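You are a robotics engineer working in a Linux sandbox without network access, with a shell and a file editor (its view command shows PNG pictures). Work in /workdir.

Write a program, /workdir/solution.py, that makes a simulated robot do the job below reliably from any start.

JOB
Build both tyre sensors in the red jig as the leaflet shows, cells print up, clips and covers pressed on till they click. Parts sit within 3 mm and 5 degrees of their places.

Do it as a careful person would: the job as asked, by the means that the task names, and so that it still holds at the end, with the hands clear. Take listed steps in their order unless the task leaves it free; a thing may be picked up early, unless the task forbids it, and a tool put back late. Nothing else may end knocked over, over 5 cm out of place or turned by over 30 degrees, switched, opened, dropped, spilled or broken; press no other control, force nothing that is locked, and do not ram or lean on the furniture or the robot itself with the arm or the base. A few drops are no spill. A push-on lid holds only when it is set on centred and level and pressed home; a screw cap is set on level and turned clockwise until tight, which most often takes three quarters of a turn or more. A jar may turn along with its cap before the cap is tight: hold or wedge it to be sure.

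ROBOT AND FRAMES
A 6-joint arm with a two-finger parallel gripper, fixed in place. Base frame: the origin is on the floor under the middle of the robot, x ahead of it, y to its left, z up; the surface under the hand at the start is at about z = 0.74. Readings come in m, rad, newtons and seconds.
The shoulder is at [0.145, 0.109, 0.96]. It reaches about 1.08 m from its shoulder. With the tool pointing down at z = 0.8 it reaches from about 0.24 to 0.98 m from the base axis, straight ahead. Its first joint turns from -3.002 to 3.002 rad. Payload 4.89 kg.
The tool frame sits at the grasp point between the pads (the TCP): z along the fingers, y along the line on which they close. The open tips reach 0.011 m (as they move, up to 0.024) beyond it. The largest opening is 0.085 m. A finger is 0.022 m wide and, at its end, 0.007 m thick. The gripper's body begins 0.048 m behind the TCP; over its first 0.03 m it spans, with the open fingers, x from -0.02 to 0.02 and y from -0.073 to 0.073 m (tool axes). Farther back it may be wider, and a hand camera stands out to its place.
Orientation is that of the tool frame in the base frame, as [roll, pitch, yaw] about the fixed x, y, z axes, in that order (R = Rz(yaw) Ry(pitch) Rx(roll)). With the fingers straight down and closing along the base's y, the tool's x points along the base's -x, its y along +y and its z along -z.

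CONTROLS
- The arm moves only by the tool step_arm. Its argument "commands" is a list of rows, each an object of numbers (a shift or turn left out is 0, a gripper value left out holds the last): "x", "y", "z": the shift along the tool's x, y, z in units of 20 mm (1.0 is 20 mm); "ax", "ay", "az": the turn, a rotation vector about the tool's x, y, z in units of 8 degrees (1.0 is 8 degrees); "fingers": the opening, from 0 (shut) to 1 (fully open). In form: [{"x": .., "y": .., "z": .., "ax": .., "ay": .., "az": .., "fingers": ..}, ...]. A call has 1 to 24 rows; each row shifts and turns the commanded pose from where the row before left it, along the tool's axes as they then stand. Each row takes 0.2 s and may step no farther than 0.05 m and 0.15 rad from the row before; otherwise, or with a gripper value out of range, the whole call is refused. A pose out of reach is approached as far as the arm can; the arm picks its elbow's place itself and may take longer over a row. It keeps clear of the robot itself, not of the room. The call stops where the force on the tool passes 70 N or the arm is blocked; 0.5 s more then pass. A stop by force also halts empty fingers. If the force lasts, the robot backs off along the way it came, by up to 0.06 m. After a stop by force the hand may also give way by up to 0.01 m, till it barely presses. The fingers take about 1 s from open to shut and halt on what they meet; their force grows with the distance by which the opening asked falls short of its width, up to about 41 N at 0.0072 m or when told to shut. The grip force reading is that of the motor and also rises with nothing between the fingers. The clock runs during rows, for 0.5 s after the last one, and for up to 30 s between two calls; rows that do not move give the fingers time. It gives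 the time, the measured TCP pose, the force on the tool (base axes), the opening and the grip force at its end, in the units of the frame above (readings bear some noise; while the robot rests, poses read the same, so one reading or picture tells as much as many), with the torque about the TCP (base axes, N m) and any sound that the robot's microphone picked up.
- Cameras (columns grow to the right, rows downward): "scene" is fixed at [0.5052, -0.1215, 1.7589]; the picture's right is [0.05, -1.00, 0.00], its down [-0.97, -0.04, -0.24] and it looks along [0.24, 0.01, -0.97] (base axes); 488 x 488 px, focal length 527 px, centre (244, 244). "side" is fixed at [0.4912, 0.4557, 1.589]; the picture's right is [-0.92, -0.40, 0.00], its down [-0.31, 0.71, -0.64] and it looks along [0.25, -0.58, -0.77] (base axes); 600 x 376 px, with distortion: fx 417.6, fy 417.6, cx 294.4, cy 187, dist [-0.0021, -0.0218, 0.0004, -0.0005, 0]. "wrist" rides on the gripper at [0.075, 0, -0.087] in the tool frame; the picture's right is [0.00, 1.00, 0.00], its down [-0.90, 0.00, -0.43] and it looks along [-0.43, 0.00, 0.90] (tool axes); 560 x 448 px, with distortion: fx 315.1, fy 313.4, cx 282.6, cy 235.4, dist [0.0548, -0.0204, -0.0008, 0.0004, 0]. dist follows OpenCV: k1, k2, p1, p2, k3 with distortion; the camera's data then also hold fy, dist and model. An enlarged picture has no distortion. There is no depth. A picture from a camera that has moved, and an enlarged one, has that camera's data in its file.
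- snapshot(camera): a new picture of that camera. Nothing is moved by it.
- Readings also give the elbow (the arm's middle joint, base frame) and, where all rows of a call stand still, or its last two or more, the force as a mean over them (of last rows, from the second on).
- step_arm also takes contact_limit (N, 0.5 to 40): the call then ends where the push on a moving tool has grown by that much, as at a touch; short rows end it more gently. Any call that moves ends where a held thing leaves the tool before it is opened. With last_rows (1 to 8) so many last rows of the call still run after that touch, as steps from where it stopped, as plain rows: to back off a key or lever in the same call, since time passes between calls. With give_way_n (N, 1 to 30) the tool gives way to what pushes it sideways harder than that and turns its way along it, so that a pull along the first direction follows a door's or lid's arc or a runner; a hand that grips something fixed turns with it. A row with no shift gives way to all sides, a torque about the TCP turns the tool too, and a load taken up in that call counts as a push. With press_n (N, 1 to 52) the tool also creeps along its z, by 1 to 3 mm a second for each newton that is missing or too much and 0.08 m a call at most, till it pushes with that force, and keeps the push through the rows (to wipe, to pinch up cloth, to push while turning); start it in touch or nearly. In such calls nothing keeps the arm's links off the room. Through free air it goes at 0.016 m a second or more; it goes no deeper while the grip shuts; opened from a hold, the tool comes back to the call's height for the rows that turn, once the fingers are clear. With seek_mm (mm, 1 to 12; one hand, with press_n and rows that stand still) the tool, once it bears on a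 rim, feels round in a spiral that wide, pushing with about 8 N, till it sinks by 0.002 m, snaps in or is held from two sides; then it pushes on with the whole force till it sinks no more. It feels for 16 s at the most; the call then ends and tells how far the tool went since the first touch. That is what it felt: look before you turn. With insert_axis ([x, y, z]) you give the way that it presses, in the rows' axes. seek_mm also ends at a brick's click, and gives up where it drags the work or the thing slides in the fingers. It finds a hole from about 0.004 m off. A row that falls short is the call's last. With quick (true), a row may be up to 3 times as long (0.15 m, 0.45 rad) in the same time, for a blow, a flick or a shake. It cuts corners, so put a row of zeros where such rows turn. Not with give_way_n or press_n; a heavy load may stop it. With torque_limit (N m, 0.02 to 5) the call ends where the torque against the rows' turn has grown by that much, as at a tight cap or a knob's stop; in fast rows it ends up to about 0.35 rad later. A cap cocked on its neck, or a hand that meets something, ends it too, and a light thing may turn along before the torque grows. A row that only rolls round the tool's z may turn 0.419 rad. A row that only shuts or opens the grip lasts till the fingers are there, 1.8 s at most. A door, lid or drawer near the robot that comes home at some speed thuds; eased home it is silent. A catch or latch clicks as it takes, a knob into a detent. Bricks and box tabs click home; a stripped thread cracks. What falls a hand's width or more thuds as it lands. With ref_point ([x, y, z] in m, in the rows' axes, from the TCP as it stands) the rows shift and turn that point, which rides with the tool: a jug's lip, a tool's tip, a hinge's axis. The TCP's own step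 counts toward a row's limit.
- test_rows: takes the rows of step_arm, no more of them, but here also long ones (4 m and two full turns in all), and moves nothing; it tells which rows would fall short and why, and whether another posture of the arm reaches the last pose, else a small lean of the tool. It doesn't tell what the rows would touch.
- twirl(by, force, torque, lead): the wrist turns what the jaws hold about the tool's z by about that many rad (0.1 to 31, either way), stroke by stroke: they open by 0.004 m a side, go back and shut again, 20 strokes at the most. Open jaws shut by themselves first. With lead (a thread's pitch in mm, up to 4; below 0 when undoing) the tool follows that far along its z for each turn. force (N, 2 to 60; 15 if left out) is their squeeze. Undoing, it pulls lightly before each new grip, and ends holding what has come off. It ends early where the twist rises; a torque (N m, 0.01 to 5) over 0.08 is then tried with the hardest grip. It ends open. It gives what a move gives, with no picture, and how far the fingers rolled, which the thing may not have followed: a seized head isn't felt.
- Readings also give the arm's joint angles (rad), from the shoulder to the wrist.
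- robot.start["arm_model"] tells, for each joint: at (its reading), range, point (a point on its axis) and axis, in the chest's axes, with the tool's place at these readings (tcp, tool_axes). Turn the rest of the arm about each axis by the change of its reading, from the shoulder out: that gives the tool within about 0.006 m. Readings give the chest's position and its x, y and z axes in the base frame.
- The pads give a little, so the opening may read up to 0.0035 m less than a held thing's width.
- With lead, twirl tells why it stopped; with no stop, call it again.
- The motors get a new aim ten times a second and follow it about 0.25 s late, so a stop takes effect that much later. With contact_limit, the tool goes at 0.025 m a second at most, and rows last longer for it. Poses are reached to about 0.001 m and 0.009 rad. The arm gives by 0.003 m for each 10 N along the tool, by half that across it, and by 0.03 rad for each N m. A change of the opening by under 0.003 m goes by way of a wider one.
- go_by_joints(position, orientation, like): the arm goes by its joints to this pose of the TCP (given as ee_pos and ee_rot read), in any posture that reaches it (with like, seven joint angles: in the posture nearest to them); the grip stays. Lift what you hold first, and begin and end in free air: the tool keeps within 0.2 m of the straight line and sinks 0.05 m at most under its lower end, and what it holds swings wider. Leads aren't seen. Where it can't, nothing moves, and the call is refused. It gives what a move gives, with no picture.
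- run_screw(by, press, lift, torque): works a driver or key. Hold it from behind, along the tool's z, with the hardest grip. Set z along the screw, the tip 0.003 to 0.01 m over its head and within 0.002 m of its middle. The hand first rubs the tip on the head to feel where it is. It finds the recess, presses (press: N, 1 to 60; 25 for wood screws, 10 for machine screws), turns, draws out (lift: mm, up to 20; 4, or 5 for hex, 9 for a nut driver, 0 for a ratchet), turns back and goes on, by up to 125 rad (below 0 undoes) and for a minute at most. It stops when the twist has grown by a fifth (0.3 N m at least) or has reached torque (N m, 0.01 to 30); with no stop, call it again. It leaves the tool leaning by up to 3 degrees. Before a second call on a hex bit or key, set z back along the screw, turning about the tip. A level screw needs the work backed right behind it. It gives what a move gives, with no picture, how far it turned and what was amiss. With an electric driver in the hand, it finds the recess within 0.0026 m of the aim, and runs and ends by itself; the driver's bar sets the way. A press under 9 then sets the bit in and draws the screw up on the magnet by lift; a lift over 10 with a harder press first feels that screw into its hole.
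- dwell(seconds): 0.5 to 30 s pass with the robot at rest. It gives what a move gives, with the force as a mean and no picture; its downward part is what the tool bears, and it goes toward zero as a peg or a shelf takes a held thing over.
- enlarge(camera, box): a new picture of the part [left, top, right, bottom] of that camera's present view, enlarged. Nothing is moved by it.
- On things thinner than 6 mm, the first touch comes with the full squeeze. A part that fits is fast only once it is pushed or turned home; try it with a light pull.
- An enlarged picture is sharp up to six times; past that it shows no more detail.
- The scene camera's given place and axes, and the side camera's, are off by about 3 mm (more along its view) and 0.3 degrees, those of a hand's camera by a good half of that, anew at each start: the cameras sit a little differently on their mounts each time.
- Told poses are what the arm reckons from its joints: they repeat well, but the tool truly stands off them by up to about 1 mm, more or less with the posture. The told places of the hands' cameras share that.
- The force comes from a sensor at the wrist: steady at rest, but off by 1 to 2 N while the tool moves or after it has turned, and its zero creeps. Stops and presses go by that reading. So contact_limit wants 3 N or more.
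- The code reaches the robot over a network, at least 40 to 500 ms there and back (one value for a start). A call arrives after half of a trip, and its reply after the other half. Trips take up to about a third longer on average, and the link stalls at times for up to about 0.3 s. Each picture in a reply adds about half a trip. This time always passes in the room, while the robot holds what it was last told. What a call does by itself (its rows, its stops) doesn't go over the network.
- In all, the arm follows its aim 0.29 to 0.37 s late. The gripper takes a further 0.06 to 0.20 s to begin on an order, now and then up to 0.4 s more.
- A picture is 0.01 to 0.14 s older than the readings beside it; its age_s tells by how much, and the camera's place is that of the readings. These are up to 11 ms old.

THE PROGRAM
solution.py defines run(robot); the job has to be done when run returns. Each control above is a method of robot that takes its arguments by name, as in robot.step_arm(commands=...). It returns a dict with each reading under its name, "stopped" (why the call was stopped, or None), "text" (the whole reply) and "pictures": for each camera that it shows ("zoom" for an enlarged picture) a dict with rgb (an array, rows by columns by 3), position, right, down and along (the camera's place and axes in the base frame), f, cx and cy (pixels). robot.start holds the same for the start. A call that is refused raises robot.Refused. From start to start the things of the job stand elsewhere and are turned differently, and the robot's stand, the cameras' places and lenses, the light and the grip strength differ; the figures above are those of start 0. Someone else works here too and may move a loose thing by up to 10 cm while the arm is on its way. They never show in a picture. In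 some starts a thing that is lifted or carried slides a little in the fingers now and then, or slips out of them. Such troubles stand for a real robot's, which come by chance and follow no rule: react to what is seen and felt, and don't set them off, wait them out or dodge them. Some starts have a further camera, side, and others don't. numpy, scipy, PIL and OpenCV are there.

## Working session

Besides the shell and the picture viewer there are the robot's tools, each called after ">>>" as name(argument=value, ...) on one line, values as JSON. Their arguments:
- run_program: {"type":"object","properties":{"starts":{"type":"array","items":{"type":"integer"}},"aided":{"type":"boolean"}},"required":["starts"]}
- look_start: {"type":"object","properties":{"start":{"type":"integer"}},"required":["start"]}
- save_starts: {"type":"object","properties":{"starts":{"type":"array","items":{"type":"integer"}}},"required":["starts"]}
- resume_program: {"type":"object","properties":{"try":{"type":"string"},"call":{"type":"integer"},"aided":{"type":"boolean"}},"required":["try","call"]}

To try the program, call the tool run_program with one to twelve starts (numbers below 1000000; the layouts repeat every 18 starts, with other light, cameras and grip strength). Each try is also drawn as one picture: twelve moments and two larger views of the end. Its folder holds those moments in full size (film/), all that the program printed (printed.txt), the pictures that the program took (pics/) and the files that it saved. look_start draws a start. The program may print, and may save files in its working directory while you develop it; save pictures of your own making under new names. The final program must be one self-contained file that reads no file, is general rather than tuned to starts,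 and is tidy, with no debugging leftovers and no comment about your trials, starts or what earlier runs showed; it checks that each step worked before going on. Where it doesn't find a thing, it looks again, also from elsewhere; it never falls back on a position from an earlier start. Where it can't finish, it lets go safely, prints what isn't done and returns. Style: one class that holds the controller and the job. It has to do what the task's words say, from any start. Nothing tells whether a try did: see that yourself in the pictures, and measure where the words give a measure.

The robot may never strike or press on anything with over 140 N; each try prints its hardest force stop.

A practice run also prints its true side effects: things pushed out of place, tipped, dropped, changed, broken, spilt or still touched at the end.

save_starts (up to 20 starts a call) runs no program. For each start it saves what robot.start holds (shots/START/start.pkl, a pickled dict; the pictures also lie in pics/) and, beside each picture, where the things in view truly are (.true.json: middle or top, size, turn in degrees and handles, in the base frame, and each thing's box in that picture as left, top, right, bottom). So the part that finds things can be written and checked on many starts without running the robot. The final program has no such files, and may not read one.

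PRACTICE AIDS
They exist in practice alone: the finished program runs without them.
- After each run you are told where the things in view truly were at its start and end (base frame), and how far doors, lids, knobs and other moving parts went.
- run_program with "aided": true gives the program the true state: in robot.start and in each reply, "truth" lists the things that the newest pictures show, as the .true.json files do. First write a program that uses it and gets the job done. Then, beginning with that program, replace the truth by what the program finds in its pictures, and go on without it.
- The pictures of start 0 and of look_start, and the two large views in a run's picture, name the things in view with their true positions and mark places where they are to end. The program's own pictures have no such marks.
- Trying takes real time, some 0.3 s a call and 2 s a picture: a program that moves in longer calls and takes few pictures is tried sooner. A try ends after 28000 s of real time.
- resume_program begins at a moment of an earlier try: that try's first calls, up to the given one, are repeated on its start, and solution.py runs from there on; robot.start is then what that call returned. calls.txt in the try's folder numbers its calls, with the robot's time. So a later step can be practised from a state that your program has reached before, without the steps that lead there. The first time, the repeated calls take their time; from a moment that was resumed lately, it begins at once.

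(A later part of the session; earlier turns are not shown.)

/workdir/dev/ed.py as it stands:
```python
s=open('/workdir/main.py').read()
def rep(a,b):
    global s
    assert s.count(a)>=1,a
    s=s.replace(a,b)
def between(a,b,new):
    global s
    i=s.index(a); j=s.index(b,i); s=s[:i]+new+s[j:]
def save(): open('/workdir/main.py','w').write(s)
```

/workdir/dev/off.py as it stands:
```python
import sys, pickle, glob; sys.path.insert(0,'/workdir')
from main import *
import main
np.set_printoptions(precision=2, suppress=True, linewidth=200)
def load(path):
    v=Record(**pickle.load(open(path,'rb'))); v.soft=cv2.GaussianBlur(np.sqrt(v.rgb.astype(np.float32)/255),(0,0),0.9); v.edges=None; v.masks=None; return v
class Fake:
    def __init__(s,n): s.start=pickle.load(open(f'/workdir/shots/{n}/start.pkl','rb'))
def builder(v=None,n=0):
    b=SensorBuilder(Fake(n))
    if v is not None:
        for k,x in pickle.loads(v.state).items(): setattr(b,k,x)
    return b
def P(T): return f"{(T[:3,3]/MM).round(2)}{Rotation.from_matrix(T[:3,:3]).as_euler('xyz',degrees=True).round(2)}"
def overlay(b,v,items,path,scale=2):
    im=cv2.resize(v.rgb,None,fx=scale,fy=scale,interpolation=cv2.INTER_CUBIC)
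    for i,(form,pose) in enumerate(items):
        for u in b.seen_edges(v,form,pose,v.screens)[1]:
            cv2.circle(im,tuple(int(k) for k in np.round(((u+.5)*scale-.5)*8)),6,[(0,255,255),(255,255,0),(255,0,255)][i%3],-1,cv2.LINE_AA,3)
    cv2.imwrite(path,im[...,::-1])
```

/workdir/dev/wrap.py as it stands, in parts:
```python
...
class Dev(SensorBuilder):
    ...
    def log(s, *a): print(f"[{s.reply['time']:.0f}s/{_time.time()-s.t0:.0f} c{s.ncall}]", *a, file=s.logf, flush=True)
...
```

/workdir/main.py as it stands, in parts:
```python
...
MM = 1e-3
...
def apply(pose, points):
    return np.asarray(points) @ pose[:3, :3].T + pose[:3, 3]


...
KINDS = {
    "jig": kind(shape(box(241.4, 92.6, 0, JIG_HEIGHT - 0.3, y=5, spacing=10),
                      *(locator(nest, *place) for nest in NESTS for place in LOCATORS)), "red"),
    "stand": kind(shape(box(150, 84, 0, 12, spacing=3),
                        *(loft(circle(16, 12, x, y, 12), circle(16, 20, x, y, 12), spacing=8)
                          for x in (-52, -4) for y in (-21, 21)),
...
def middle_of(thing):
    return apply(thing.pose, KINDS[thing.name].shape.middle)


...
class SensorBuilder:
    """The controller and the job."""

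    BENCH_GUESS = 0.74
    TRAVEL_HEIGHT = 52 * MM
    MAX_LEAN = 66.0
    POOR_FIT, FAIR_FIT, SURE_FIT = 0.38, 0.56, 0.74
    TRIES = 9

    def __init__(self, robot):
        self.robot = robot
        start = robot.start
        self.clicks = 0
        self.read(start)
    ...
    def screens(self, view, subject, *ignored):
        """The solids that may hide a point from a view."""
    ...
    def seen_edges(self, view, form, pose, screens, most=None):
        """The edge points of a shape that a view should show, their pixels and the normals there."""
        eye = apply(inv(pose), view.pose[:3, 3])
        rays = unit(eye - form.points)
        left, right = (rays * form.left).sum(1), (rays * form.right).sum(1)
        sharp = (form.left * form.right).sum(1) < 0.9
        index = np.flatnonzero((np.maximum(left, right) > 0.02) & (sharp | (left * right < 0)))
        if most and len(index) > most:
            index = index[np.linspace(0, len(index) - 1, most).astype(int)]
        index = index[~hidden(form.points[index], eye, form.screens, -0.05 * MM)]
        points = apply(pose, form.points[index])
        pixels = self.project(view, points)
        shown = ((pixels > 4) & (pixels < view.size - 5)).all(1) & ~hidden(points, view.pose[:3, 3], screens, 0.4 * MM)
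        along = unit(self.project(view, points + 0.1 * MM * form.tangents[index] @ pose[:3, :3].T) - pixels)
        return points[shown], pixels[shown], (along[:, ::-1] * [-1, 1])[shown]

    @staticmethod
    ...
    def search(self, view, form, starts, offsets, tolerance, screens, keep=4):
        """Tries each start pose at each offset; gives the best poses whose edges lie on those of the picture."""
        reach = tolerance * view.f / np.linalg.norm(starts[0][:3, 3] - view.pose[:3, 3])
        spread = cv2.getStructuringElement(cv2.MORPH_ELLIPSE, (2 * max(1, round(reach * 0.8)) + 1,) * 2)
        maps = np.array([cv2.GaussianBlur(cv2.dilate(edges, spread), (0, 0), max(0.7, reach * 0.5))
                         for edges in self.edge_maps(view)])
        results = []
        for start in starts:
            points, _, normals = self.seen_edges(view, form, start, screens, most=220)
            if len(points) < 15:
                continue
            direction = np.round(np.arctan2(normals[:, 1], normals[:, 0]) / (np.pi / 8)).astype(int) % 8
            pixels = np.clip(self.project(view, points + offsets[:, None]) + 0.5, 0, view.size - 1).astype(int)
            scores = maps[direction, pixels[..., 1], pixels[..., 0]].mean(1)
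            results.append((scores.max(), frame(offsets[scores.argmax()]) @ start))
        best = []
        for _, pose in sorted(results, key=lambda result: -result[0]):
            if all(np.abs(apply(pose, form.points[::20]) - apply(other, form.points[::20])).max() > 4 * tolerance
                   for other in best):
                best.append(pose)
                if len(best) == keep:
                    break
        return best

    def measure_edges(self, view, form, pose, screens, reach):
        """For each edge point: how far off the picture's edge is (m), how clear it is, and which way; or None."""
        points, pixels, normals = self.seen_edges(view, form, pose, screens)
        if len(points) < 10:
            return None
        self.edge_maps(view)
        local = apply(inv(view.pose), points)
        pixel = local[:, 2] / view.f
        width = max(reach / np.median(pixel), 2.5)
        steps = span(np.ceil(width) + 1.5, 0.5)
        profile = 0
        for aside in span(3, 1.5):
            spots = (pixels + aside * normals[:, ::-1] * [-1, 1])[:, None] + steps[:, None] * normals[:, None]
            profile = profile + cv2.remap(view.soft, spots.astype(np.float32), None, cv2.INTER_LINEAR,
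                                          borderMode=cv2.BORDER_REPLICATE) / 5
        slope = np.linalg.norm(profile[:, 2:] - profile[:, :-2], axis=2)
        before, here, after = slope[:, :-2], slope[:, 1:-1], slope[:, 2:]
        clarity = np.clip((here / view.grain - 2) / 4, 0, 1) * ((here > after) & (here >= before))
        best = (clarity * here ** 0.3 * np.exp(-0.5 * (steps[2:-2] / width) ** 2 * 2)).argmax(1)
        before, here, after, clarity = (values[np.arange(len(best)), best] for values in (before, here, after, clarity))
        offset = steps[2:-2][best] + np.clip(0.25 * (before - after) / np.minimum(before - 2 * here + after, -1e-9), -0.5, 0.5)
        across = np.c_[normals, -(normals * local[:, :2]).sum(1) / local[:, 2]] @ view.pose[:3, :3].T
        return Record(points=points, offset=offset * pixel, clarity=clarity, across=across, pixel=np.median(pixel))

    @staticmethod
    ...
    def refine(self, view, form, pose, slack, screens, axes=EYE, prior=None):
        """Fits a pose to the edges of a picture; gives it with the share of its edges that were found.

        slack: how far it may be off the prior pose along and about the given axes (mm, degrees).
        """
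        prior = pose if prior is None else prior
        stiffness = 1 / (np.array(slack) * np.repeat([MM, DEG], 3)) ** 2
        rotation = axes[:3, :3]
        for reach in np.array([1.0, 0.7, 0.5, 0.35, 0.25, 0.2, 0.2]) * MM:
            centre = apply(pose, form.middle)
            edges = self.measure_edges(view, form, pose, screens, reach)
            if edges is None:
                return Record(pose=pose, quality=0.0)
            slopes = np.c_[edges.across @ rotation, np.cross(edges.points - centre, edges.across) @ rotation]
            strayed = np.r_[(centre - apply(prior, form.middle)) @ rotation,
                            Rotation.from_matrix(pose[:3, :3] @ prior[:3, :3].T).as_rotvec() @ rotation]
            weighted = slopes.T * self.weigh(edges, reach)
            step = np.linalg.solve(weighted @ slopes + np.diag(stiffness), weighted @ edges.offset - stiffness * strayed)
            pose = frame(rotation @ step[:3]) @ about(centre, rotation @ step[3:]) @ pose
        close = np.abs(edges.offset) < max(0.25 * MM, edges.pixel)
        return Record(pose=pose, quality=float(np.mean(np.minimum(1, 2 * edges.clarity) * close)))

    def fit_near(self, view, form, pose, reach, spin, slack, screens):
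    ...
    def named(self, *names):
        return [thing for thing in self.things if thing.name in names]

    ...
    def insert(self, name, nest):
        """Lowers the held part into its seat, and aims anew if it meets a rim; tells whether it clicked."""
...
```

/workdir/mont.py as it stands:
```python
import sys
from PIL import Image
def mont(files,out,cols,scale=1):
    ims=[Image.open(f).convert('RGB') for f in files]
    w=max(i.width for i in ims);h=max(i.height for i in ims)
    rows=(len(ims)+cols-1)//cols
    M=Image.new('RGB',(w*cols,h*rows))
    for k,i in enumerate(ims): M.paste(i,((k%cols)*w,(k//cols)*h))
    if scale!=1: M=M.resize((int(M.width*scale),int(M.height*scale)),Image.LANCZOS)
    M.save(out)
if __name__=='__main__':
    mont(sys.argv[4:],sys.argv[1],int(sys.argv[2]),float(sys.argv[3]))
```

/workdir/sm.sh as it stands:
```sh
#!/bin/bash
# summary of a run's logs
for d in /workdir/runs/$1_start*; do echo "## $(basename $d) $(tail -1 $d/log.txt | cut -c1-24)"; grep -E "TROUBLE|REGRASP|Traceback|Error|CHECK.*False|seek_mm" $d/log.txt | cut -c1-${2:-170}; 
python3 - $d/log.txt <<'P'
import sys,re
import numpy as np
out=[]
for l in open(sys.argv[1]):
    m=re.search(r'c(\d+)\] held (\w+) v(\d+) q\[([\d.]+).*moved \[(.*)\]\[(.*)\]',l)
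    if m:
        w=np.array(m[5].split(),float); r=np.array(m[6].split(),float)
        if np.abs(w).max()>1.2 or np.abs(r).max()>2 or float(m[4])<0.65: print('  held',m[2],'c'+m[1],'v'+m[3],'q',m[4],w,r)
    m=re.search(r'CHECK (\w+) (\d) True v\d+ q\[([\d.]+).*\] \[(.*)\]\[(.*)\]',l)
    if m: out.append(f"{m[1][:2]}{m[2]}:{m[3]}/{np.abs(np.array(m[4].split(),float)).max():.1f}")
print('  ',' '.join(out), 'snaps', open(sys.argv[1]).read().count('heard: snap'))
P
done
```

View /workdir/runs/018_start12/film.png

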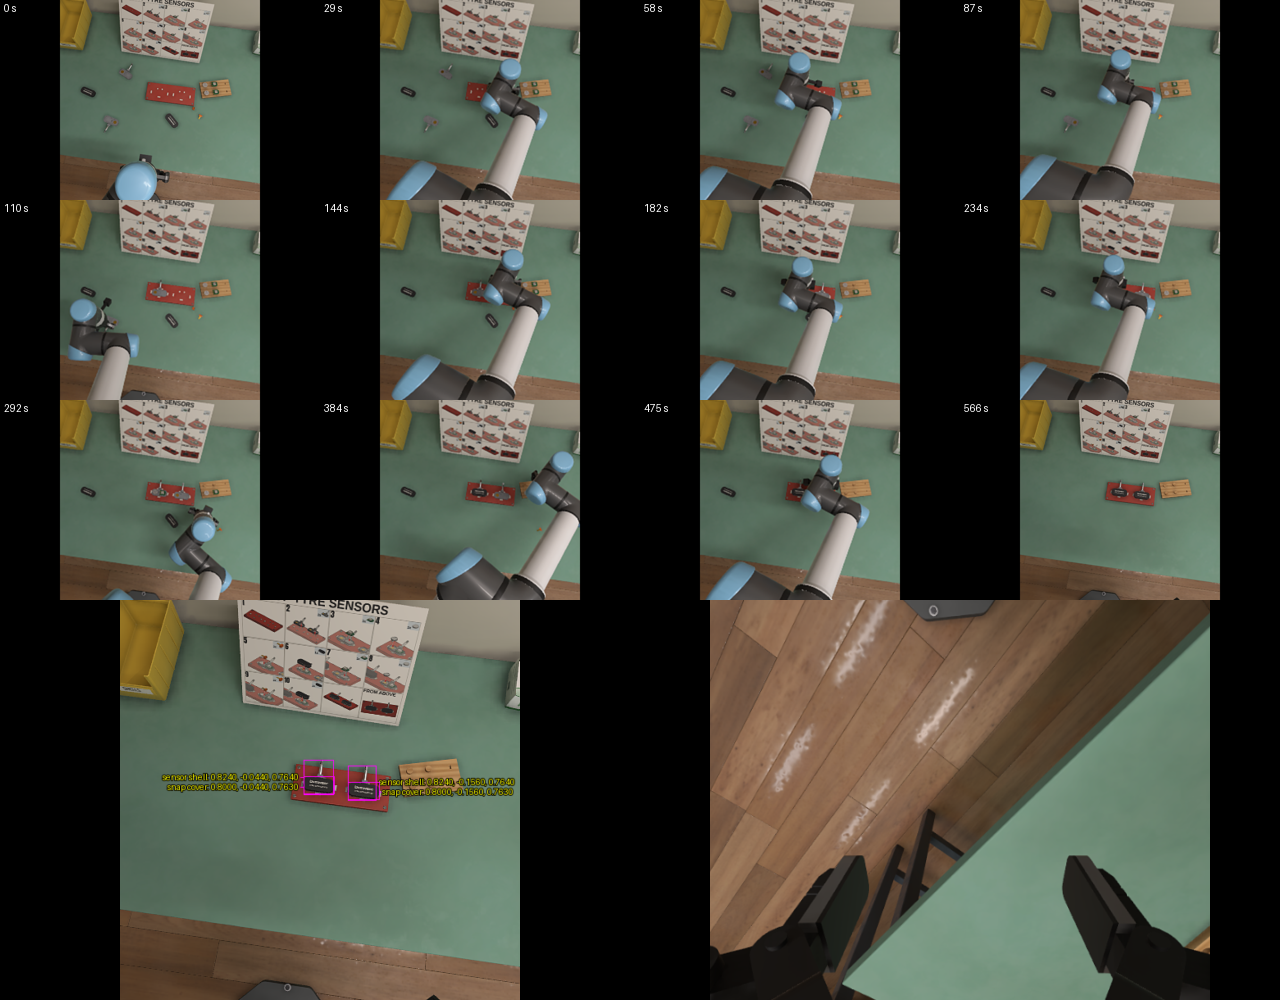

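>>> run_program(starts=[9,10,11,13,14,15,16,3])

```text
start 9: the program ran to its end; ended at 516 s after 299 calls; force stops 0; side effects: none; picture: runs/019_start9/film.png
truly, at the start (base frame, m): sensor shell middle [0.647, 0.324, 0.752], turned -48.0 degrees; radio board middle [0.701, -0.223, 0.764], turned -67.0 degrees; button cell middle [0.683, -0.179, 0.762], turned -67.0 degrees; sensor shell middle [0.866, 0.188, 0.752], turned -57.0 degrees; radio board middle [0.74, -0.207, 0.764], turned -67.0 degrees; button cell middle [0.722, -0.163, 0.762], turned -67.0 degrees; contact clip middle [0.912, -0.348, 0.742], turned 100.0 degrees; snap cover middle [0.672, -0.012, 0.746], turned 9.0 degrees; contact clip middle [0.892, -0.139, 0.742], turned -20.0 degrees; snap cover middle [0.578, 0.127, 0.746], turned 45.0 degrees; small parts stand middle [0.722, -0.219, 0.75], turned -67.0 degrees
truly, at the end (base frame, m): sensor shell middle [0.824, -0.056, 0.764], turned -90.0 degrees; radio board middle [0.801, -0.073, 0.761], turned -91.0 degrees; button cell middle [0.801, -0.035, 0.759], turned -129.0 degrees; sensor shell middle [0.824, 0.056, 0.764], turned -90.0 degrees; radio board middle [0.801, 0.039, 0.761], turned -90.0 degrees; button cell middle [0.8, 0.077, 0.759], turned -127.0 degrees; contact clip middle [0.8, -0.044, 0.76], turned -90.0 degrees; snap cover middle [0.8, 0.056, 0.763], turned -90.0 degrees; contact clip middle [0.8, 0.068, 0.76], turned -88.0 degrees; snap cover middle [0.8, -0.056, 0.763], turned -90.0 degrees
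Both sensors are built.

start 10: the program ran to its end; ended at 427 s after 249 calls; force stops 0; side effects: none; picture: runs/019_start10/film.png
truly, at the start (base frame, m): sensor shell middle [0.571, 0.079, 0.752], turned 140.0 degrees; radio board middle [0.865, -0.271, 0.764], turned -108.0 degrees; button cell middle [0.88, -0.225, 0.762], turned -108.0 degrees; sensor shell middle [0.739, 0.129, 0.752], turned -150.0 degrees; radio board middle [0.905, -0.284, 0.764], turned -108.0 degrees; button cell middle [0.92, -0.238, 0.762], turned -108.0 degrees; contact clip middle [0.854, -0.484, 0.742], turned -146.0 degrees; snap cover middle [0.632, -0.091, 0.746], turned -113.0 degrees; contact clip middle [0.747, -0.279, 0.742], turned 58.0 degrees; snap cover middle [0.883, 0.045, 0.746], turned -10.0 degrees
truly, at the end (base frame, m): sensor shell middle [0.824, -0.156, 0.764], turned -90.0 degrees; radio board middle [0.8, -0.061, 0.761], turned -91.0 degrees; button cell middle [0.88, -0.225, 0.762], turned -108.0 degrees; sensor shell middle [0.824, -0.044, 0.764], turned -90.0 degrees; radio board middle [0.801, -0.174, 0.761], turned -90.0 degrees; button cell middle [0.8, -0.023, 0.759], turned -170.0 degrees; contact clip middle [0.854, -0.484, 0.742], turned -146.0 degrees; snap cover middle [0.632, -0.091, 0.746], turned -113.0 degrees; contact clip middle [0.8, -0.032, 0.76], turned -90.0 degrees; snap cover middle [0.8, -0.044, 0.763], turned -90.0 degrees
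cell 2: the cell is out of reach
cell 2: the cell is out of reach
cell 2: the cell is out of reach
cell 2: the cell is out of reach
cell 2: the cell is out of reach
cell 2: the cell is out of reach
cell 2: the cell is out of reach
cell 2: the cell is out of reach
cell 2: the cell is out of reach
Not done: cell 2, clip 2, cover 2

start 11: the program ran to its end; ended at 460 s after 259 calls; force stops 0; side effects: none; picture: runs/019_start11/film.png
truly, at the start (base frame, m): sensor shell middle [0.935, 0.187, 0.752], turned 7.0 degrees; radio board middle [0.773, -0.323, 0.764], turned -109.0 degrees; button cell middle [0.789, -0.278, 0.762], turned -109.0 degrees; sensor shell middle [0.627, 0.229, 0.752], turned -6.0 degrees; radio board middle [0.812, -0.337, 0.764], turned -109.0 degrees; button cell middle [0.828, -0.292, 0.762], turned -109.0 degrees; contact clip middle [0.697, -0.096, 0.742], turned -155.0 degrees; snap cover middle [0.7, 0.077, 0.746], turned 1.0 degrees; contact clip middle [0.904, -0.235, 0.742], turned -62.0 degrees; snap cover middle [0.603, -0.102, 0.746], turned -20.0 degrees
truly, at the end (base frame, m): sensor shell middle [0.824, -0.045, 0.764], turned -91.0 degrees; radio board middle [0.8, -0.062, 0.761], turned -91.0 degrees; button cell middle [0.8, -0.024, 0.759], turned -172.0 degrees; sensor shell middle [0.824, -0.156, 0.764], turned -90.0 degrees; radio board middle [0.8, -0.174, 0.761], turned -90.0 degrees; button cell middle [0.799, -0.136, 0.759], turned -170.0 degrees; contact clip middle [0.8, -0.033, 0.76], turned -90.0 degrees; snap cover middle [0.8, -0.045, 0.763], turned -91.0 degrees; contact clip middle [0.8, -0.145, 0.76], turned -90.0 degrees; snap cover middle [0.8, -0.156, 0.763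], turned -90.0 degrees
Both sensors are built.

start 13: the program ran to its end; ended at 482 s after 282 calls; force stops 0; side effects: none; picture: runs/019_start13/film.png
truly, at the start (base frame, m): sensor shell middle [0.565, -0.076, 0.752], turned -161.0 degrees; radio board middle [0.8, -0.322, 0.764], turned -60.0 degrees; button cell middle [0.775, -0.28, 0.762], turned -60.0 degrees; sensor shell middle [0.856, -0.098, 0.752], turned 55.0 degrees; radio board middle [0.836, -0.301, 0.764], turned -60.0 degrees; button cell middle [0.812, -0.259, 0.762], turned -60.0 degrees; contact clip middle [0.662, -0.179, 0.742], turned -75.0 degrees; snap cover middle [0.836, 0.147, 0.746], turned -160.0 degrees; contact clip middle [0.679, -0.374, 0.742], turned 154.0 degrees; snap cover middle [0.588, 0.199, 0.746], turned 160.0 degrees
truly, at the end (base frame, m): sensor shell middle [0.774, -0.156, 0.764], turned -89.0 degrees; radio board middle [0.75, -0.173, 0.761], turned -88.0 degrees; button cell middle [0.75, -0.135, 0.759], turned -117.0 degrees; sensor shell middle [0.774, -0.044, 0.764], turned -90.0 degrees; radio board middle [0.751, -0.062, 0.761], turned -90.0 degrees; button cell middle [0.75, -0.024, 0.759], turned -118.0 degrees; contact clip middle [0.75, -0.032, 0.76], turned -89.0 degrees; snap cover middle [0.75, -0.044, 0.763], turned -90.0 degrees; contact clip middle [0.75, -0.145, 0.76], turned -90.0 degrees; snap cover middle [0.75, -0.156, 0.763], turned -88.0 degrees
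Both sensors are built.

start 14: the program ran to its end; ended at 513 s after 315 calls; force stops 0; side effects: none; picture: runs/019_start14/film.png
truly, at the start (base frame, m): sensor shell middle [0.665, -0.089, 0.752], turned 17.0 degrees; radio board middle [0.77, -0.34, 0.764], turned -95.0 degrees; button cell middle [0.773, -0.292, 0.762], turned -95.0 degrees; sensor shell middle [0.823, 0.304, 0.752], turned -8.0 degrees; radio board middle [0.812, -0.343, 0.764], turned -95.0 degrees; button cell middle [0.815, -0.296, 0.762], turned -95.0 degrees; contact clip middle [0.67, -0.317, 0.742], turned -77.0 degrees; snap cover middle [0.8, 0.133, 0.746], turned 24.0 degrees; contact clip middle [0.719, -0.286, 0.742], turned 140.0 degrees; snap cover middle [0.665, 0.086, 0.746], turned -96.0 degrees
truly, at the end (base frame, m): sensor shell middle [0.824, -0.044, 0.764], turned -90.0 degrees; radio board middle [0.801, -0.06, 0.761], turned -90.0 degrees; button cell middle [0.801, -0.023, 0.759], turned -154.0 degrees; sensor shell middle [0.824, -0.156, 0.764], turned -90.0 degrees; radio board middle [0.801, -0.173, 0.761], turned -89.0 degrees; button cell middle [0.801, -0.135, 0.759], turned -154.0 degrees; contact clip middle [0.8, -0.144, 0.76], turned -89.0 degrees; snap cover middle [0.8, -0.156, 0.763], turned -90.0 degrees; contact clip middle [0.8, -0.032, 0.76], turned -90.0 degrees; snap cover middle [0.8, -0.044, 0.763], turned -90.0 degrees
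shell 2: the shell is not where it was
Both sensors are built.

start 15: the program ran to its end; ended at 422 s after 273 calls; force stops 0; side effects: none; picture: runs/019_start15/film.png
truly, at the start (base frame, m): sensor shell middle [0.904, 0.313, 0.752], turned -43.0 degrees; radio board middle [0.849, -0.334, 0.764], turned -100.0 degrees; button cell middle [0.857, -0.287, 0.762], turned -100.0 degrees; sensor shell middle [0.66, 0.222, 0.752], turned -114.0 degrees; radio board middle [0.89, -0.342, 0.764], turned -100.0 degrees; button cell middle [0.899, -0.295, 0.762], turned -100.0 degrees; contact clip middle [0.789, -0.359, 0.742], turned -127.0 degrees; snap cover middle [0.687, -0.073, 0.746], turned 41.0 degrees; contact clip middle [0.579, -0.405, 0.742], turned -66.0 degrees; snap cover middle [0.612, 0.044, 0.746], turned -115.0 degrees
truly, at the end (base frame, m): sensor shell middle [0.824, -0.156, 0.764], turned -90.0 degrees; radio board middle [0.801, -0.061, 0.761], turned -91.0 degrees; button cell middle [0.8, -0.023, 0.759], turned -161.0 degrees; sensor shell middle [0.824, -0.044, 0.764], turned -90.0 degrees; radio board middle [0.801, -0.174, 0.761], turned -91.0 degrees; button cell middle [0.8, -0.135, 0.759], turned -160.0 degrees; contact clip middle [0.8, -0.032, 0.76], turned -90.0 degrees; snap cover middle [0.8, -0.044, 0.763], turned -90.0 degrees; contact clip middle [0.8, -0.144, 0.76], turned -89.0 degrees; snap cover middle [0.8, -0.156, 0.763], turned -90.0 degrees
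Both sensors are built.

start 16: the program ran to its end; ended at 425 s after 266 calls; force stops 0; side effects: none; picture: runs/019_start16/film.png
truly, at the start (base frame, m): sensor shell middle [0.564, -0.261, 0.752], turned -138.0 degrees; radio board middle [0.75, -0.424, 0.764], turned -94.0 degrees; button cell middle [0.754, -0.376, 0.762], turned -94.0 degrees; sensor shell middle [0.961, 0.037, 0.752], turned -54.0 degrees; radio board middle [0.792, -0.427, 0.764], turned -94.0 degrees; button cell middle [0.795, -0.379, 0.762], turned -94.0 degrees; contact clip middle [0.829, -0.207, 0.742], turned 92.0 degrees; snap cover middle [0.761, -0.009, 0.746], turned -26.0 degrees; contact clip middle [0.734, -0.57, 0.742], turned -144.0 degrees; snap cover middle [0.746, 0.137, 0.746], turned -84.0 degrees
truly, at the end (base frame, m): sensor shell middle [0.774, -0.144, 0.764], turned -89.0 degrees; radio board middle [0.75, -0.162, 0.761], turned -89.0 degrees; button cell middle [0.75, -0.123, 0.759], turned -153.0 degrees; sensor shell middle [0.774, -0.257, 0.764], turned -90.0 degrees; radio board middle [0.75, -0.274, 0.761], turned -90.0 degrees; button cell middle [0.75, -0.235, 0.759], turned -154.0 degrees; contact clip middle [0.75, -0.133, 0.76], turned -89.0 degrees; snap cover middle [0.75, -0.145, 0.763], turned -90.0 degrees; contact clip middle [0.75, -0.245, 0.76], turned -91.0 degrees; snap cover middle [0.75, -0.257, 0.763], turned -91.0 degrees
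Both sensors are built.

start 3: the program ran to its end; ended at 498 s after 297 calls; force stops 0; side effects: none; picture: runs/019_start3/film.png
truly, at the start (base frame, m): sensor shell middle [0.71, 0.213, 0.752], turned 9.0 degrees; radio board middle [0.752, -0.361, 0.764], turned -119.0 degrees; button cell middle [0.775, -0.319, 0.762], turned -119.0 degrees; sensor shell middle [0.534, -0.135, 0.752], turned 138.0 degrees; radio board middle [0.789, -0.381, 0.764], turned -119.0 degrees; button cell middle [0.812, -0.339, 0.762], turned -119.0 degrees; contact clip middle [0.787, -0.212, 0.742], turned -53.0 degrees; snap cover middle [0.706, 0.095, 0.746], turned 7.0 degrees; contact clip middle [0.503, -0.4, 0.742], turned -27.0 degrees; snap cover middle [0.574, 0.132, 0.746], turned -8.0 degrees
truly, at the end (base frame, m): sensor shell middle [0.724, -0.206, 0.764], turned -90.0 degrees; radio board middle [0.701, -0.113, 0.761], turned -91.0 degrees; button cell middle [0.701, -0.074, 0.759], turned -174.0 degrees; sensor shell middle [0.724, -0.094, 0.764], turned -90.0 degrees; radio board middle [0.7, -0.225, 0.761], turned -89.0 degrees; button cell middle [0.7, -0.186, 0.759], turned -177.0 degrees; contact clip middle [0.7, -0.083, 0.76], turned -90.0 degrees; snap cover middle [0.7, -0.094, 0.763], turned -90.0 degrees; contact clip middle [0.701, -0.195, 0.76], turned -89.0 degrees; snap cover middle [0.7, -0.206, 0.763], turned -90.0 degrees
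Both sensors are built.
```

```bash
cd /workdir; ./sm.sh 019 170; grep -n "add cell\|add stand\|lying cell\|plan cell" runs/019_start10/log.txt | cut -c1-170 | head -20
```

```text
## 019_start10 [427s/566 c249]    mv 2 
[129s/181 c74] plan board drop 7.9 REGRASP [ 696.2 -380.   752.6][ 0. 62.  0.] w 24.6 tip [-6.1  0.   3.7][ 0. 63.  0.] spare 9 cost 11.0 t 3.7
[340s/422 c199] TROUBLE the cell is out of reach
[347s/443 c206] TROUBLE the cell is out of reach
[356s/461 c212] TROUBLE the cell is out of reach
[366s/477 c218] TROUBLE the cell is out of reach
[375s/495 c224] TROUBLE the cell is out of reach
[386s/514 c230] TROUBLE the cell is out of reach
[397s/531 c236] TROUBLE the cell is out of reach
[406s/548 c242] TROUBLE the cell is out of reach
[416s/564 c248] TROUBLE the cell is out of reach
   sh0:0.8/0.2 sh1:0.86/0.1 bo0:0.91/0.5 ce0:0.8/0.6 cl0:0.96/0.1 co0:0.97/0.2 bo1:0.94/0.4 snaps 2
## 019_start11 [460s/544 c259]    mv 17
   sh0:0.89/0.1 sh1:0.9/0.3 bo0:0.92/0.7 ce0:0.81/0.5 cl0:0.99/0.1 co0:0.99/0.1 bo1:0.93/0.1 ce1:0.84/0.6 cl1:1.0/0.1 co1:0.99/0.2 snaps 4
## 019_start13 [482s/596 c282]    mv 15
[349s/444 c208]    mv 10 {'press_n': 8.0, 'seek_mm': 3} [ 752.  -171.3  784.2] err [ 0.1  1.3 -2.6] 1.51 F [-1.9, -0.3, 1.3] op 14.0 the tool went since the first touch: 
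   sh0:0.89/0.2 sh1:0.94/0.4 bo0:0.94/0.4 ce0:0.85/0.5 cl0:0.98/0.1 co0:0.99/0.1 bo1:0.91/0.8 ce1:0.82/0.6 cl1:0.99/0.2 co1:0.99/0.1 snaps 4
## 019_start14 [513s/654 c315]    mv 17
[98s/160 c64] TROUBLE the shell is not where it was
[223s/312 c133]    mv 10 {'press_n': 8.0, 'seek_mm': 3} [801.7 -59.2 783.6] err [ 1.   2.8 -2.9] 0.61 F [1.0, -1.2, 0.5] op 13.9 the tool went since the first touch: [0.0
[388s/511 c237]    mv 10 {'press_n': 8.0, 'seek_mm': 3} [ 798.3 -172.7  783.2] err [-3.   0.7 -2.9] 0.99 F [0.7, 0.5, 0.3] op 13.9 the tool went since the first touch: [-
  held clip c277 v78 q 0.91 [-0.14 -0.11 -0.34] [ 0.12  2.27 -0.43]
   sh0:0.85/0.5 sh1:0.87/0.3 bo0:0.9/0.8 ce0:0.84/0.4 cl0:0.99/0.2 co0:0.97/0.4 bo1:0.9/0.7 ce1:0.83/0.6 cl1:1.0/0.1 co1:0.97/0.2 snaps 4
## 019_start15 [422s/532 c273]    mv 17
   sh0:0.89/0.4 sh1:0.89/0.2 bo0:0.9/0.8 ce0:0.82/0.5 cl0:0.98/0.1 co0:0.98/0.3 bo1:0.91/0.8 ce1:0.84/0.4 cl1:0.92/0.4 co1:0.96/0.3 snaps 4
## 019_start16 [425s/530 c266]    mv 15
   sh0:0.89/0.4 sh1:0.91/0.3 bo0:0.93/0.2 ce0:0.85/0.4 cl0:0.95/0.1 co0:0.99/0.1 bo1:0.96/0.5 ce1:0.84/0.9 cl1:0.93/0.2 co1:0.99/0.2 snaps 4
## 019_start3 [498s/605 c297]    mv 14
[91s/145 c49] plan clip drop 0.0 REGRASP [ 563.8 -186.8  743. ][  0. -25. -60.] w 16 tip [-1.8  0.   0.4][180. -26. 180.] spare 9 cost -5.9 t 2.9
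[98s/154 c52] plan clip drop 0.0 REGRASP [ 563.8 -186.8  743. ][  0. -25. -60.] w 16 tip [-1.8  0.   0.4][180. -26. 180.] spare 9 cost -5.9 t 3.3
[373s/461 c220]    mv 10 {'press_n': 8.0, 'seek_mm': 3} [ 699.7 -224.9  783.4] err [-1.  -0.7 -3.2] 1.71 F [0.3, 0.3, 1.7] op 14.1 the tool went since the first touch: [-
  held shell c41 v20 q 0.86 [ 0.93 -1.32  0.08] [-0.14 -0.17  0.38]
  held shell c85 v27 q 0.86 [ 0.8   0.35 -1.41] [ 3.28 -0.15 -0.15]
  held board c107 v31 q 0.87 [-1.37 -0.71 -0.4 ] [ 0.09 -2.69  0.  ]
  held board c110 v32 q 0.87 [-0.35 -0.06 -0.19] [ 0.02  3.57 -0.02]
  held clip c156 v39 q 0.94 [-0.25 -0.69 -0.34] [-0.01  2.01  0.34]
   sh0:0.9/0.4 sh1:0.9/0.2 bo0:0.92/1.1 ce0:0.88/0.4 cl0:0.98/0.1 co0:0.99/0.3 bo1:0.92/1.0 ce1:0.86/0.5 cl1:0.96/0.3 co1:0.99/0.3 snaps 4
## 019_start9 [516s/627 c299]    mv 18
[384s/483 c229] plan clip drop 0.3 REGRASP [ 676.1 -393.2  743.3][  0. -25. 120.] w 16 tip [-2.4  0.   1. ][180.  39.   0.] spare 9 cost -5.3 t 2.6
[392s/492 c232] plan clip drop 0.3 REGRASP [ 676.1 -393.2  743.3][  0. -25. 120.] w 16 tip [-2.4  0.   1. ][180.  39.   0.] spare 9 cost -5.3 t 2.4
  held shell c73 v36 q 0.79 [ 0.04 -0.08 -1.48] [ 3.   -0.05  0.18]
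  held board c199 v56 q 0.99 [ 0.42  0.01 -0.03] [-0.01 -3.   -0.12]
  held board c202 v57 q 0.93 [-0.4  -0.02  0.07] [-0.01  3.22  0.06]
   sh0:0.82/0.2 sh1:0.82/0.5 bo0:0.94/0.5 ce0:0.88/0.3 cl0:0.97/0.1 co0:0.95/0.1 bo1:0.92/0.4 ce1:0.81/0.4 cl1:0.99/0.1 co1:0.97/0.2 snaps 4
5:[0s/11 c3] add stand [ 884.3 -284.6  740. ][  -0.    0. -108.]
18:[0s/52 c9] add cell [1252.1  324.2  752.2][  97.3   90.  -161. ]
21:[0s/56 c10] add cell [ 920.5 -241.6  760. ][ 0.  -0.  -0.1]
141:[176s/231 c99] plan cell drop 2.6 seating w 24.5 tip [0.  0.  1.1][180.   0. 180.] spare 9 cost -2.4 t 2.7
145:[183s/237 c102] lying cell v33 q[0.97] [ 920.4 -238.7  759.5][ 0.  -0.1 -0.1] moved [-0.09  0.02  0.1 ][-0.02 -0.06  0.  ]
146:[183s/241 c102] plan cell drop 2.6 seating w 24.5 tip [0.  0.  1.1][180.   0. 180.] spare 9 cost -2.5 t 3.6
277:[340s/422 c199] plan cell NONE [1252.4  326.9  751.6][  97.3   90.  -161. ]
283:[347s/430 c203] add stand [ 884.3 -281.7  739.4][  -0.     0.  -108.1]
290:[347s/441 c206] add cell [1252.8  323.6  751.7][  -1.9   90.  -106.8]
292:[347s/443 c206] plan cell NONE [1252.8  323.6  751.7][  -1.9   90.  -106.8]
297:[356s/447 c209] add stand [ 884.3 -281.6  739.4][  -0.     0.  -108.1]
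304:[356s/459 c212] add cell [1251.1  327.   751.7][-4.4 90.  96.5]
306:[356s/461 c212] plan cell NONE [1251.1  327.   751.7][-4.4 90.  96.5]
311:[366s/466 c215] add stand [ 884.3 -281.6  739.4][  -0.     0.  -108.1]
318:[366s/476 c218] add cell [1251.4  331.4  751.7][-162.8   90.   116.9]
320:[366s/477 c218] plan cell NONE [1251.4  331.4  751.7][-162.8   90.   116.9]
325:[375s/482 c221] add stand [ 884.3 -281.6  739.4][  -0.     0.  -108.1]
333:[375s/493 c224] add cell [1251.2  327.4  751.7][ -3.8  90.  -89.2]
335:[375s/495 c224] plan cell NONE [1251.2  327.4  751.7][ -3.8  90.  -89.2]
340:[386s/500 c227] add stand [ 884.3 -281.6  739.4][  -0.     0.  -108.1]
```

View /workdir/runs/019_start10/film.png

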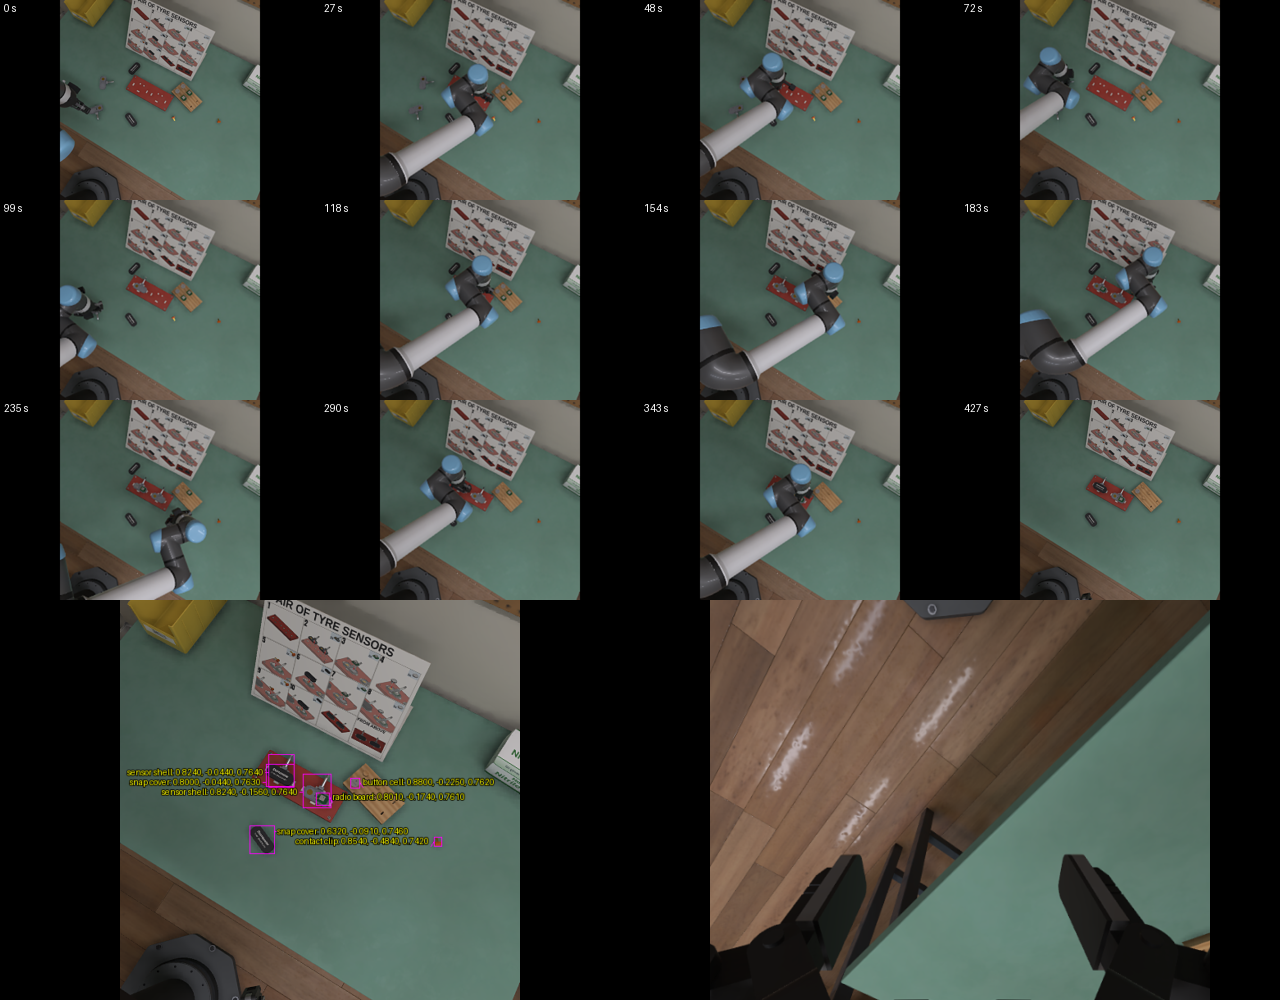

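```bash
cd /workdir && sed -n 1,32p runs/019_start10/log.txt | cut -c1-150; python3 mont.py /tmp/a.jpg 3 0.6 runs/019_start10/v/00{1,9}.jpg runs/019_start10/v/01{0,1,2,3}.jpg
```

```text
[0s/0 c0] === STOCK
[0s/6 c2] identify jig scene v2 q[0.79, 0.5, 0.44] [ 800.  -103.3  740. ][  0.1   0.  -89.9]
[0s/6 c2] add jig [ 800.  -103.3  740. ][  0.1   0.  -89.9]
[0s/11 c3] identify stand scene v3 q[0.74, 0.73, 0.63] [ 884.3 -284.6  740. ][  -0.    0. -108.]
[0s/11 c3] add stand [ 884.3 -284.6  740. ][  -0.    0. -108.]
[0s/11 c3] add leaflet [975.8 -50.6 740. ][0. 0. 1.]
[0s/22 c4] identify clip scene v4 q[0.97, 0.96, 0.59, 0.45] [ 847.7 -491.5  744. ][  -0.   -24.9 -146.6]
[0s/22 c4] add clip [ 847.7 -491.5  744. ][  -0.   -24.9 -146.6]
[0s/32 c5] identify cover scene v5 q[0.99, 0.99, 0.99, 0.45] [883.   42.1 740. ][ 0.2 -0.  -9.6]
[0s/32 c5] add cover [883.   42.1 740. ][ 0.2 -0.  -9.6]
[0s/35 c6] identify cover scene v6 q[0.97, 0.97, 0.55, 0.54] [631.8 -94.8 740.1][   0.     0.1 -112.8]
[0s/35 c6] add cover [631.8 -94.8 740.1][   0.     0.1 -112.8]
[0s/42 c7] identify shell scene v7 q[0.83, 0.5, 0.49, 0.48] [726.7 145.7 740. ][   0.    -0.1 -149.6]
[0s/42 c7] add shell [726.7 145.7 740. ][   0.    -0.1 -149.6]
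[0s/48 c8] identify shell scene v8 q[0.84, 0.54, 0.51, 0.43] [585.9  93.8 740. ][  0.    0.  140.4]
[0s/48 c8] add shell [585.9  93.8 740. ][  0.    0.  140.4]
[0s/52 c9] identify cell scene v9 q[0.97, 0.75, 0.28, -0.03] [1252.1  324.2  752.2][  97.3   90.  -161. ]
[0s/52 c9] add cell [1252.1  324.2  752.2][  97.3   90.  -161. ]
[0s/56 c10] identify cell scene v10 q[0.83, 0.38, 0.35, 0.34] [ 920.5 -241.6  760. ][ 0.  -0.  -0.1]
[0s/56 c10] print scene 10 0.087 True
[0s/56 c10] add cell [ 920.5 -241.6  760. ][ 0.  -0.  -0.1]
[0s/63 c12] identify board scene v12 q[0.95, 0.88, 0.62, 0.59] [ 863.5 -274.3  768.5][ 180.    -0.  -108.1]
[0s/63 c12] add board [ 863.5 -274.3  768.5][ 180.    -0.  -108.1]
[0s/66 c13] identify board scene v13 q[0.88, 0.83, 0.66, 0.56] [ 903.1 -287.3  768.5][ 180.   -0. -108.]
[0s/66 c13] add board [ 903.1 -287.3  768.5][ 180.   -0. -108.]
[0s/74 c15] identify clip scene v15 q[0.94, 0.92, 0.48, 0.46] [ 751.5 -275.4  744. ][ -0.  -25.   58.2]
[0s/74 c15] add clip [ 751.5 -275.4  744. ][ -0.  -25.   58.2]
[27s/77 c16]    mv 13  [ 799.3 -159.3  805.7] err [-0.79 -0.03 -1.29] 0.09 F [-0.6, 0.7, -0.2] op 85.2 
[31s/81 c18]    mv 14  [ 801.7 -157.3  806.7] err [ 0.25 -0.79  0.49] 0.23 F [-4.0, 1.1, -0.4] op 85.2 
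[37s/85 c20]    mv 24  [799.5 -49.4 806.2] err [-0.59 -3.53 -0.05] 7.23 F [3.1, -1.4, 0.2] op 85.2 
[38s/86 c21]    mv 2  [799.3 -44.5 806.1] err [-0.79  1.37 -0.15] 0.26 F [3.4, -1.0, 0.5] op 85.2 
[42s/89 c23]    mv 14  [800.8 -43.3 806.8] err [ 0.49 -0.46  0.63] 0.13 F [-0.1, -0.2, -0.3] op 85.2 
```

View /tmp/a.jpg

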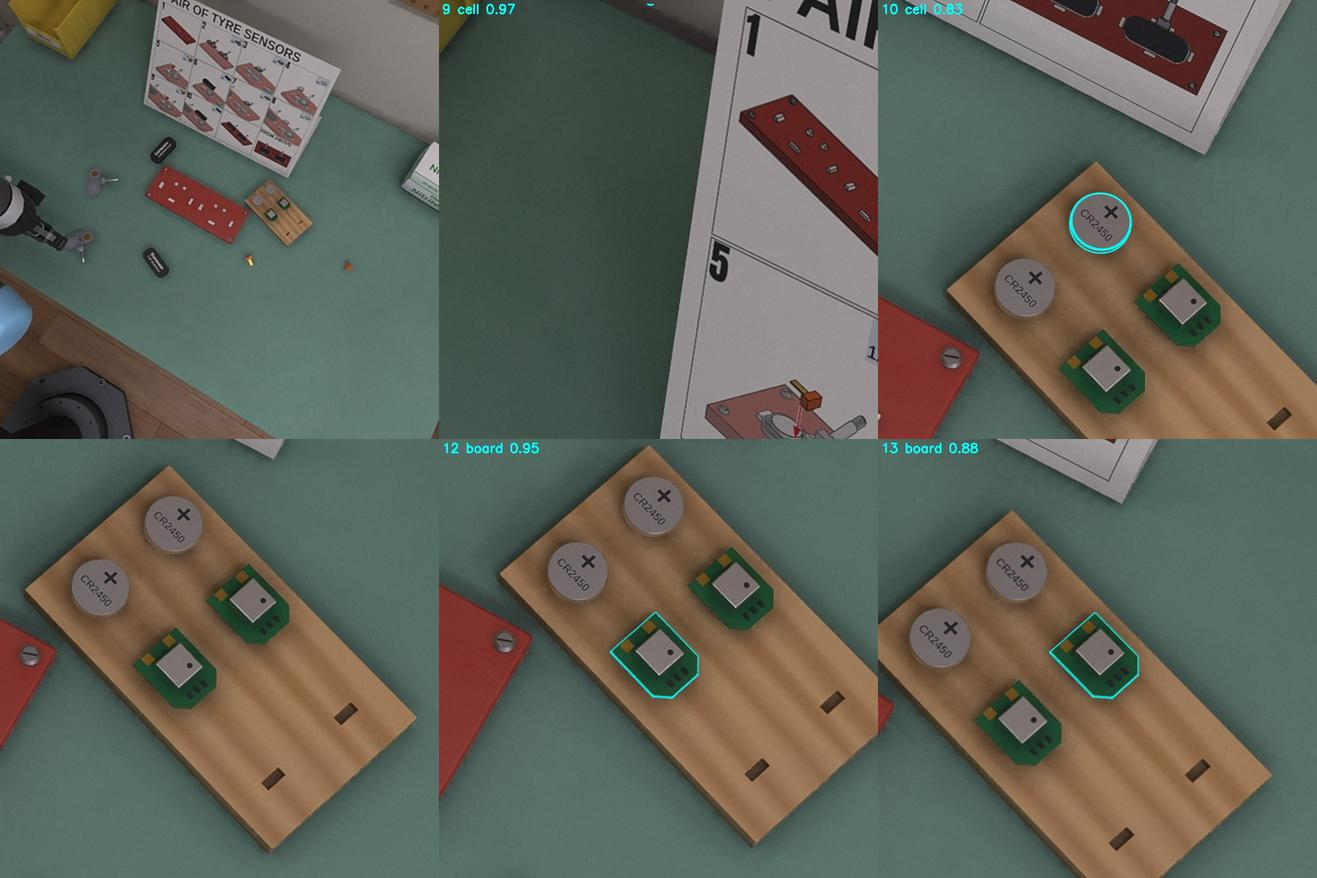

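```bash
cd /workdir && cp main.py dev/main_c3.py && python3 - <<'E'
import sys; sys.path.insert(0,'dev')
from ed import *; import ed
rep('''        """The edge points of a shape that a view should show, their pixels and the normals there."""''',
    '''        """The edge points of a shape that a view should show, their pixels, the normals there and their share."""''')
rep('''        return points[shown], pixels[shown], (along[:, ::-1] * [-1, 1])[shown]
''','''        return points[shown], pixels[shown], (along[:, ::-1] * [-1, 1])[shown], shown.sum() / max(1, len(shown))
''')
rep('''            points, _, normals = self.seen_edges(view, form, start, screens, most=220)
''','''            points, _, normals, share = self.seen_edges(view, form, start, screens, most=220)
''')
rep('''            scores = maps[direction, pixels[..., 1], pixels[..., 0]].mean(1)
''','''            scores = maps[direction, pixels[..., 1], pixels[..., 0]].mean(1) * min(1, share / self.IN_SIGHT)
''')
rep('''        points, pixels, normals = self.seen_edges(view, form, pose, screens)
''','''        points, pixels, normals, share = self.seen_edges(view, form, pose, screens)
''')
rep('''        return Record(points=points, offset=offset * pixel, clarity=clarity, across=across, pixel=np.median(pixel))
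''','''        return Record(points=points, offset=offset * pixel, clarity=clarity, across=across, pixel=np.median(pixel), share=share)
''')
rep('''        """Fits a pose to the edges of a picture; gives it with the share of its edges that were found.
''','''        """Fits a pose to the edges of a picture; gives it with the share and the count of its edge points that were found.
''')
rep('''                return Record(pose=pose, quality=0.0)
            slopes''','''                return Record(pose=pose, quality=0.0, found=0.0, share=0.0)
            slopes''')
rep('''        close = np.abs(edges.offset) < max(0.25 * MM, edges.pixel)
        return Record(pose=pose, quality=float(np.mean(np.minimum(1, 2 * edges.clarity) * close)))
''','''        found = np.minimum(1, 2 * edges.clarity) * (np.abs(edges.offset) < max(0.25 * MM, edges.pixel))
        return Record(pose=pose, quality=float(found.mean()), found=float(found.sum()), share=edges.share)
''')
ed.save()
E
cat > dev/tshare.py <<'E'
import warnings; warnings.filterwarnings('ignore')
from off import *
import re
# typical shares in the pictures of a run
for k in (3,14):
  d=f'/workdir/runs/019_start{k}'
  for l in open(d+'/log.txt'):
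    m=re.search(r'\] (lying|held|CHECK) (\w+) .*?v(\d+) q',l)
    if not m: continue
    v=load(f'{d}/v/{int(m[3]):03d}.pkl'); b=builder(v,k); form=KINDS[m[2]].shape
    if m[1]=='held': pose=b.tool@b.held.pose; sc=v.screens
    else:
        c=apply(v.pose,[0,0,0.12]); th=min(b.named(m[2]),key=lambda t:np.linalg.norm(middle_of(t)-c)); pose=th.pose; sc=b.screens(v,middle_of(th),th)
    r=b.seen_edges(v,form,pose,sc); print(m[1],m[2],len(r[0]),round(r[3],2),end=' | ')
  print()
E
cd dev; sed -i 's/    MAX_LEAN = 66.0/    MAX_LEAN = 66.0\n    IN_SIGHT = 0.6/' ../main.py; python3 tshare.py
```

```text
lying shell 814 1.0 | held shell 752 0.95 | held shell 780 0.99 | CHECK shell 798 1.0 | lying clip 178 1.0 | lying shell 814 1.0 | held shell 755 0.96 | held shell 758 0.98 | CHECK shell 802 1.0 | lying board 330 1.0 | held board 250 0.76 | held board 230 0.7 | CHECK board 330 1.0 | lying cell 377 1.0 | held cell 353 0.96 | held cell 322 0.88 | CHECK cell 394 1.0 | lying clip 244 1.0 | held clip 252 1.0 | held clip 218 0.87 | CHECK clip 165 0.68 | lying cover 284 1.0 | held cover 262 0.92 | held cover 268 0.94 | CHECK cover 210 0.74 | lying board 330 1.0 | held board 249 0.75 | held board 224 0.68 | held board 223 0.68 | CHECK board 298 0.9 | lying cell 389 1.0 | held cell 353 0.96 | held cell 319 0.87 | CHECK cell 394 1.0 | lying clip 244 1.0 | held clip 252 1.0 | held clip 218 0.87 | CHECK clip 209 0.86 | lying cover 284 1.0 | held cover 262 0.92 | held cover 268 0.94 | CHECK cover 210 0.74 | 
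lying shell 814 1.0 | held shell 756 0.96 | held shell 754 0.95 | CHECK shell 798 1.0 | lying shell 814 1.0 | held shell 756 0.96 | held shell 756 0.96 | CHECK shell 814 1.0 | lying board 330 1.0 | held board 192 0.58 | held board 192 0.58 | held board 192 0.58 | CHECK board 297 0.9 | lying cell 384 1.0 | held cell 353 0.96 | held cell 354 0.97 | CHECK cell 394 1.0 | lying clip 244 1.0 | held clip 180 0.74 | held clip 182 0.75 | CHECK clip 224 0.93 | lying cover 284 1.0 | held cover 261 0.92 | held cover 262 0.92 | CHECK cover 244 0.86 | lying board 330 1.0 | held board 188 0.57 | held board 191 0.58 | held board 191 0.58 | CHECK board 307 0.93 | lying cell 382 1.0 | held cell 354 0.97 | held cell 353 0.97 | CHECK cell 404 1.0 | lying clip 244 1.0 | held clip 188 0.75 | held clip 190 0.75 | CHECK clip 210 0.86 | lying cover 284 1.0 | held cover 260 0.92 | held cover 261 0.92 | CHECK cover 210 0.74 | 
```

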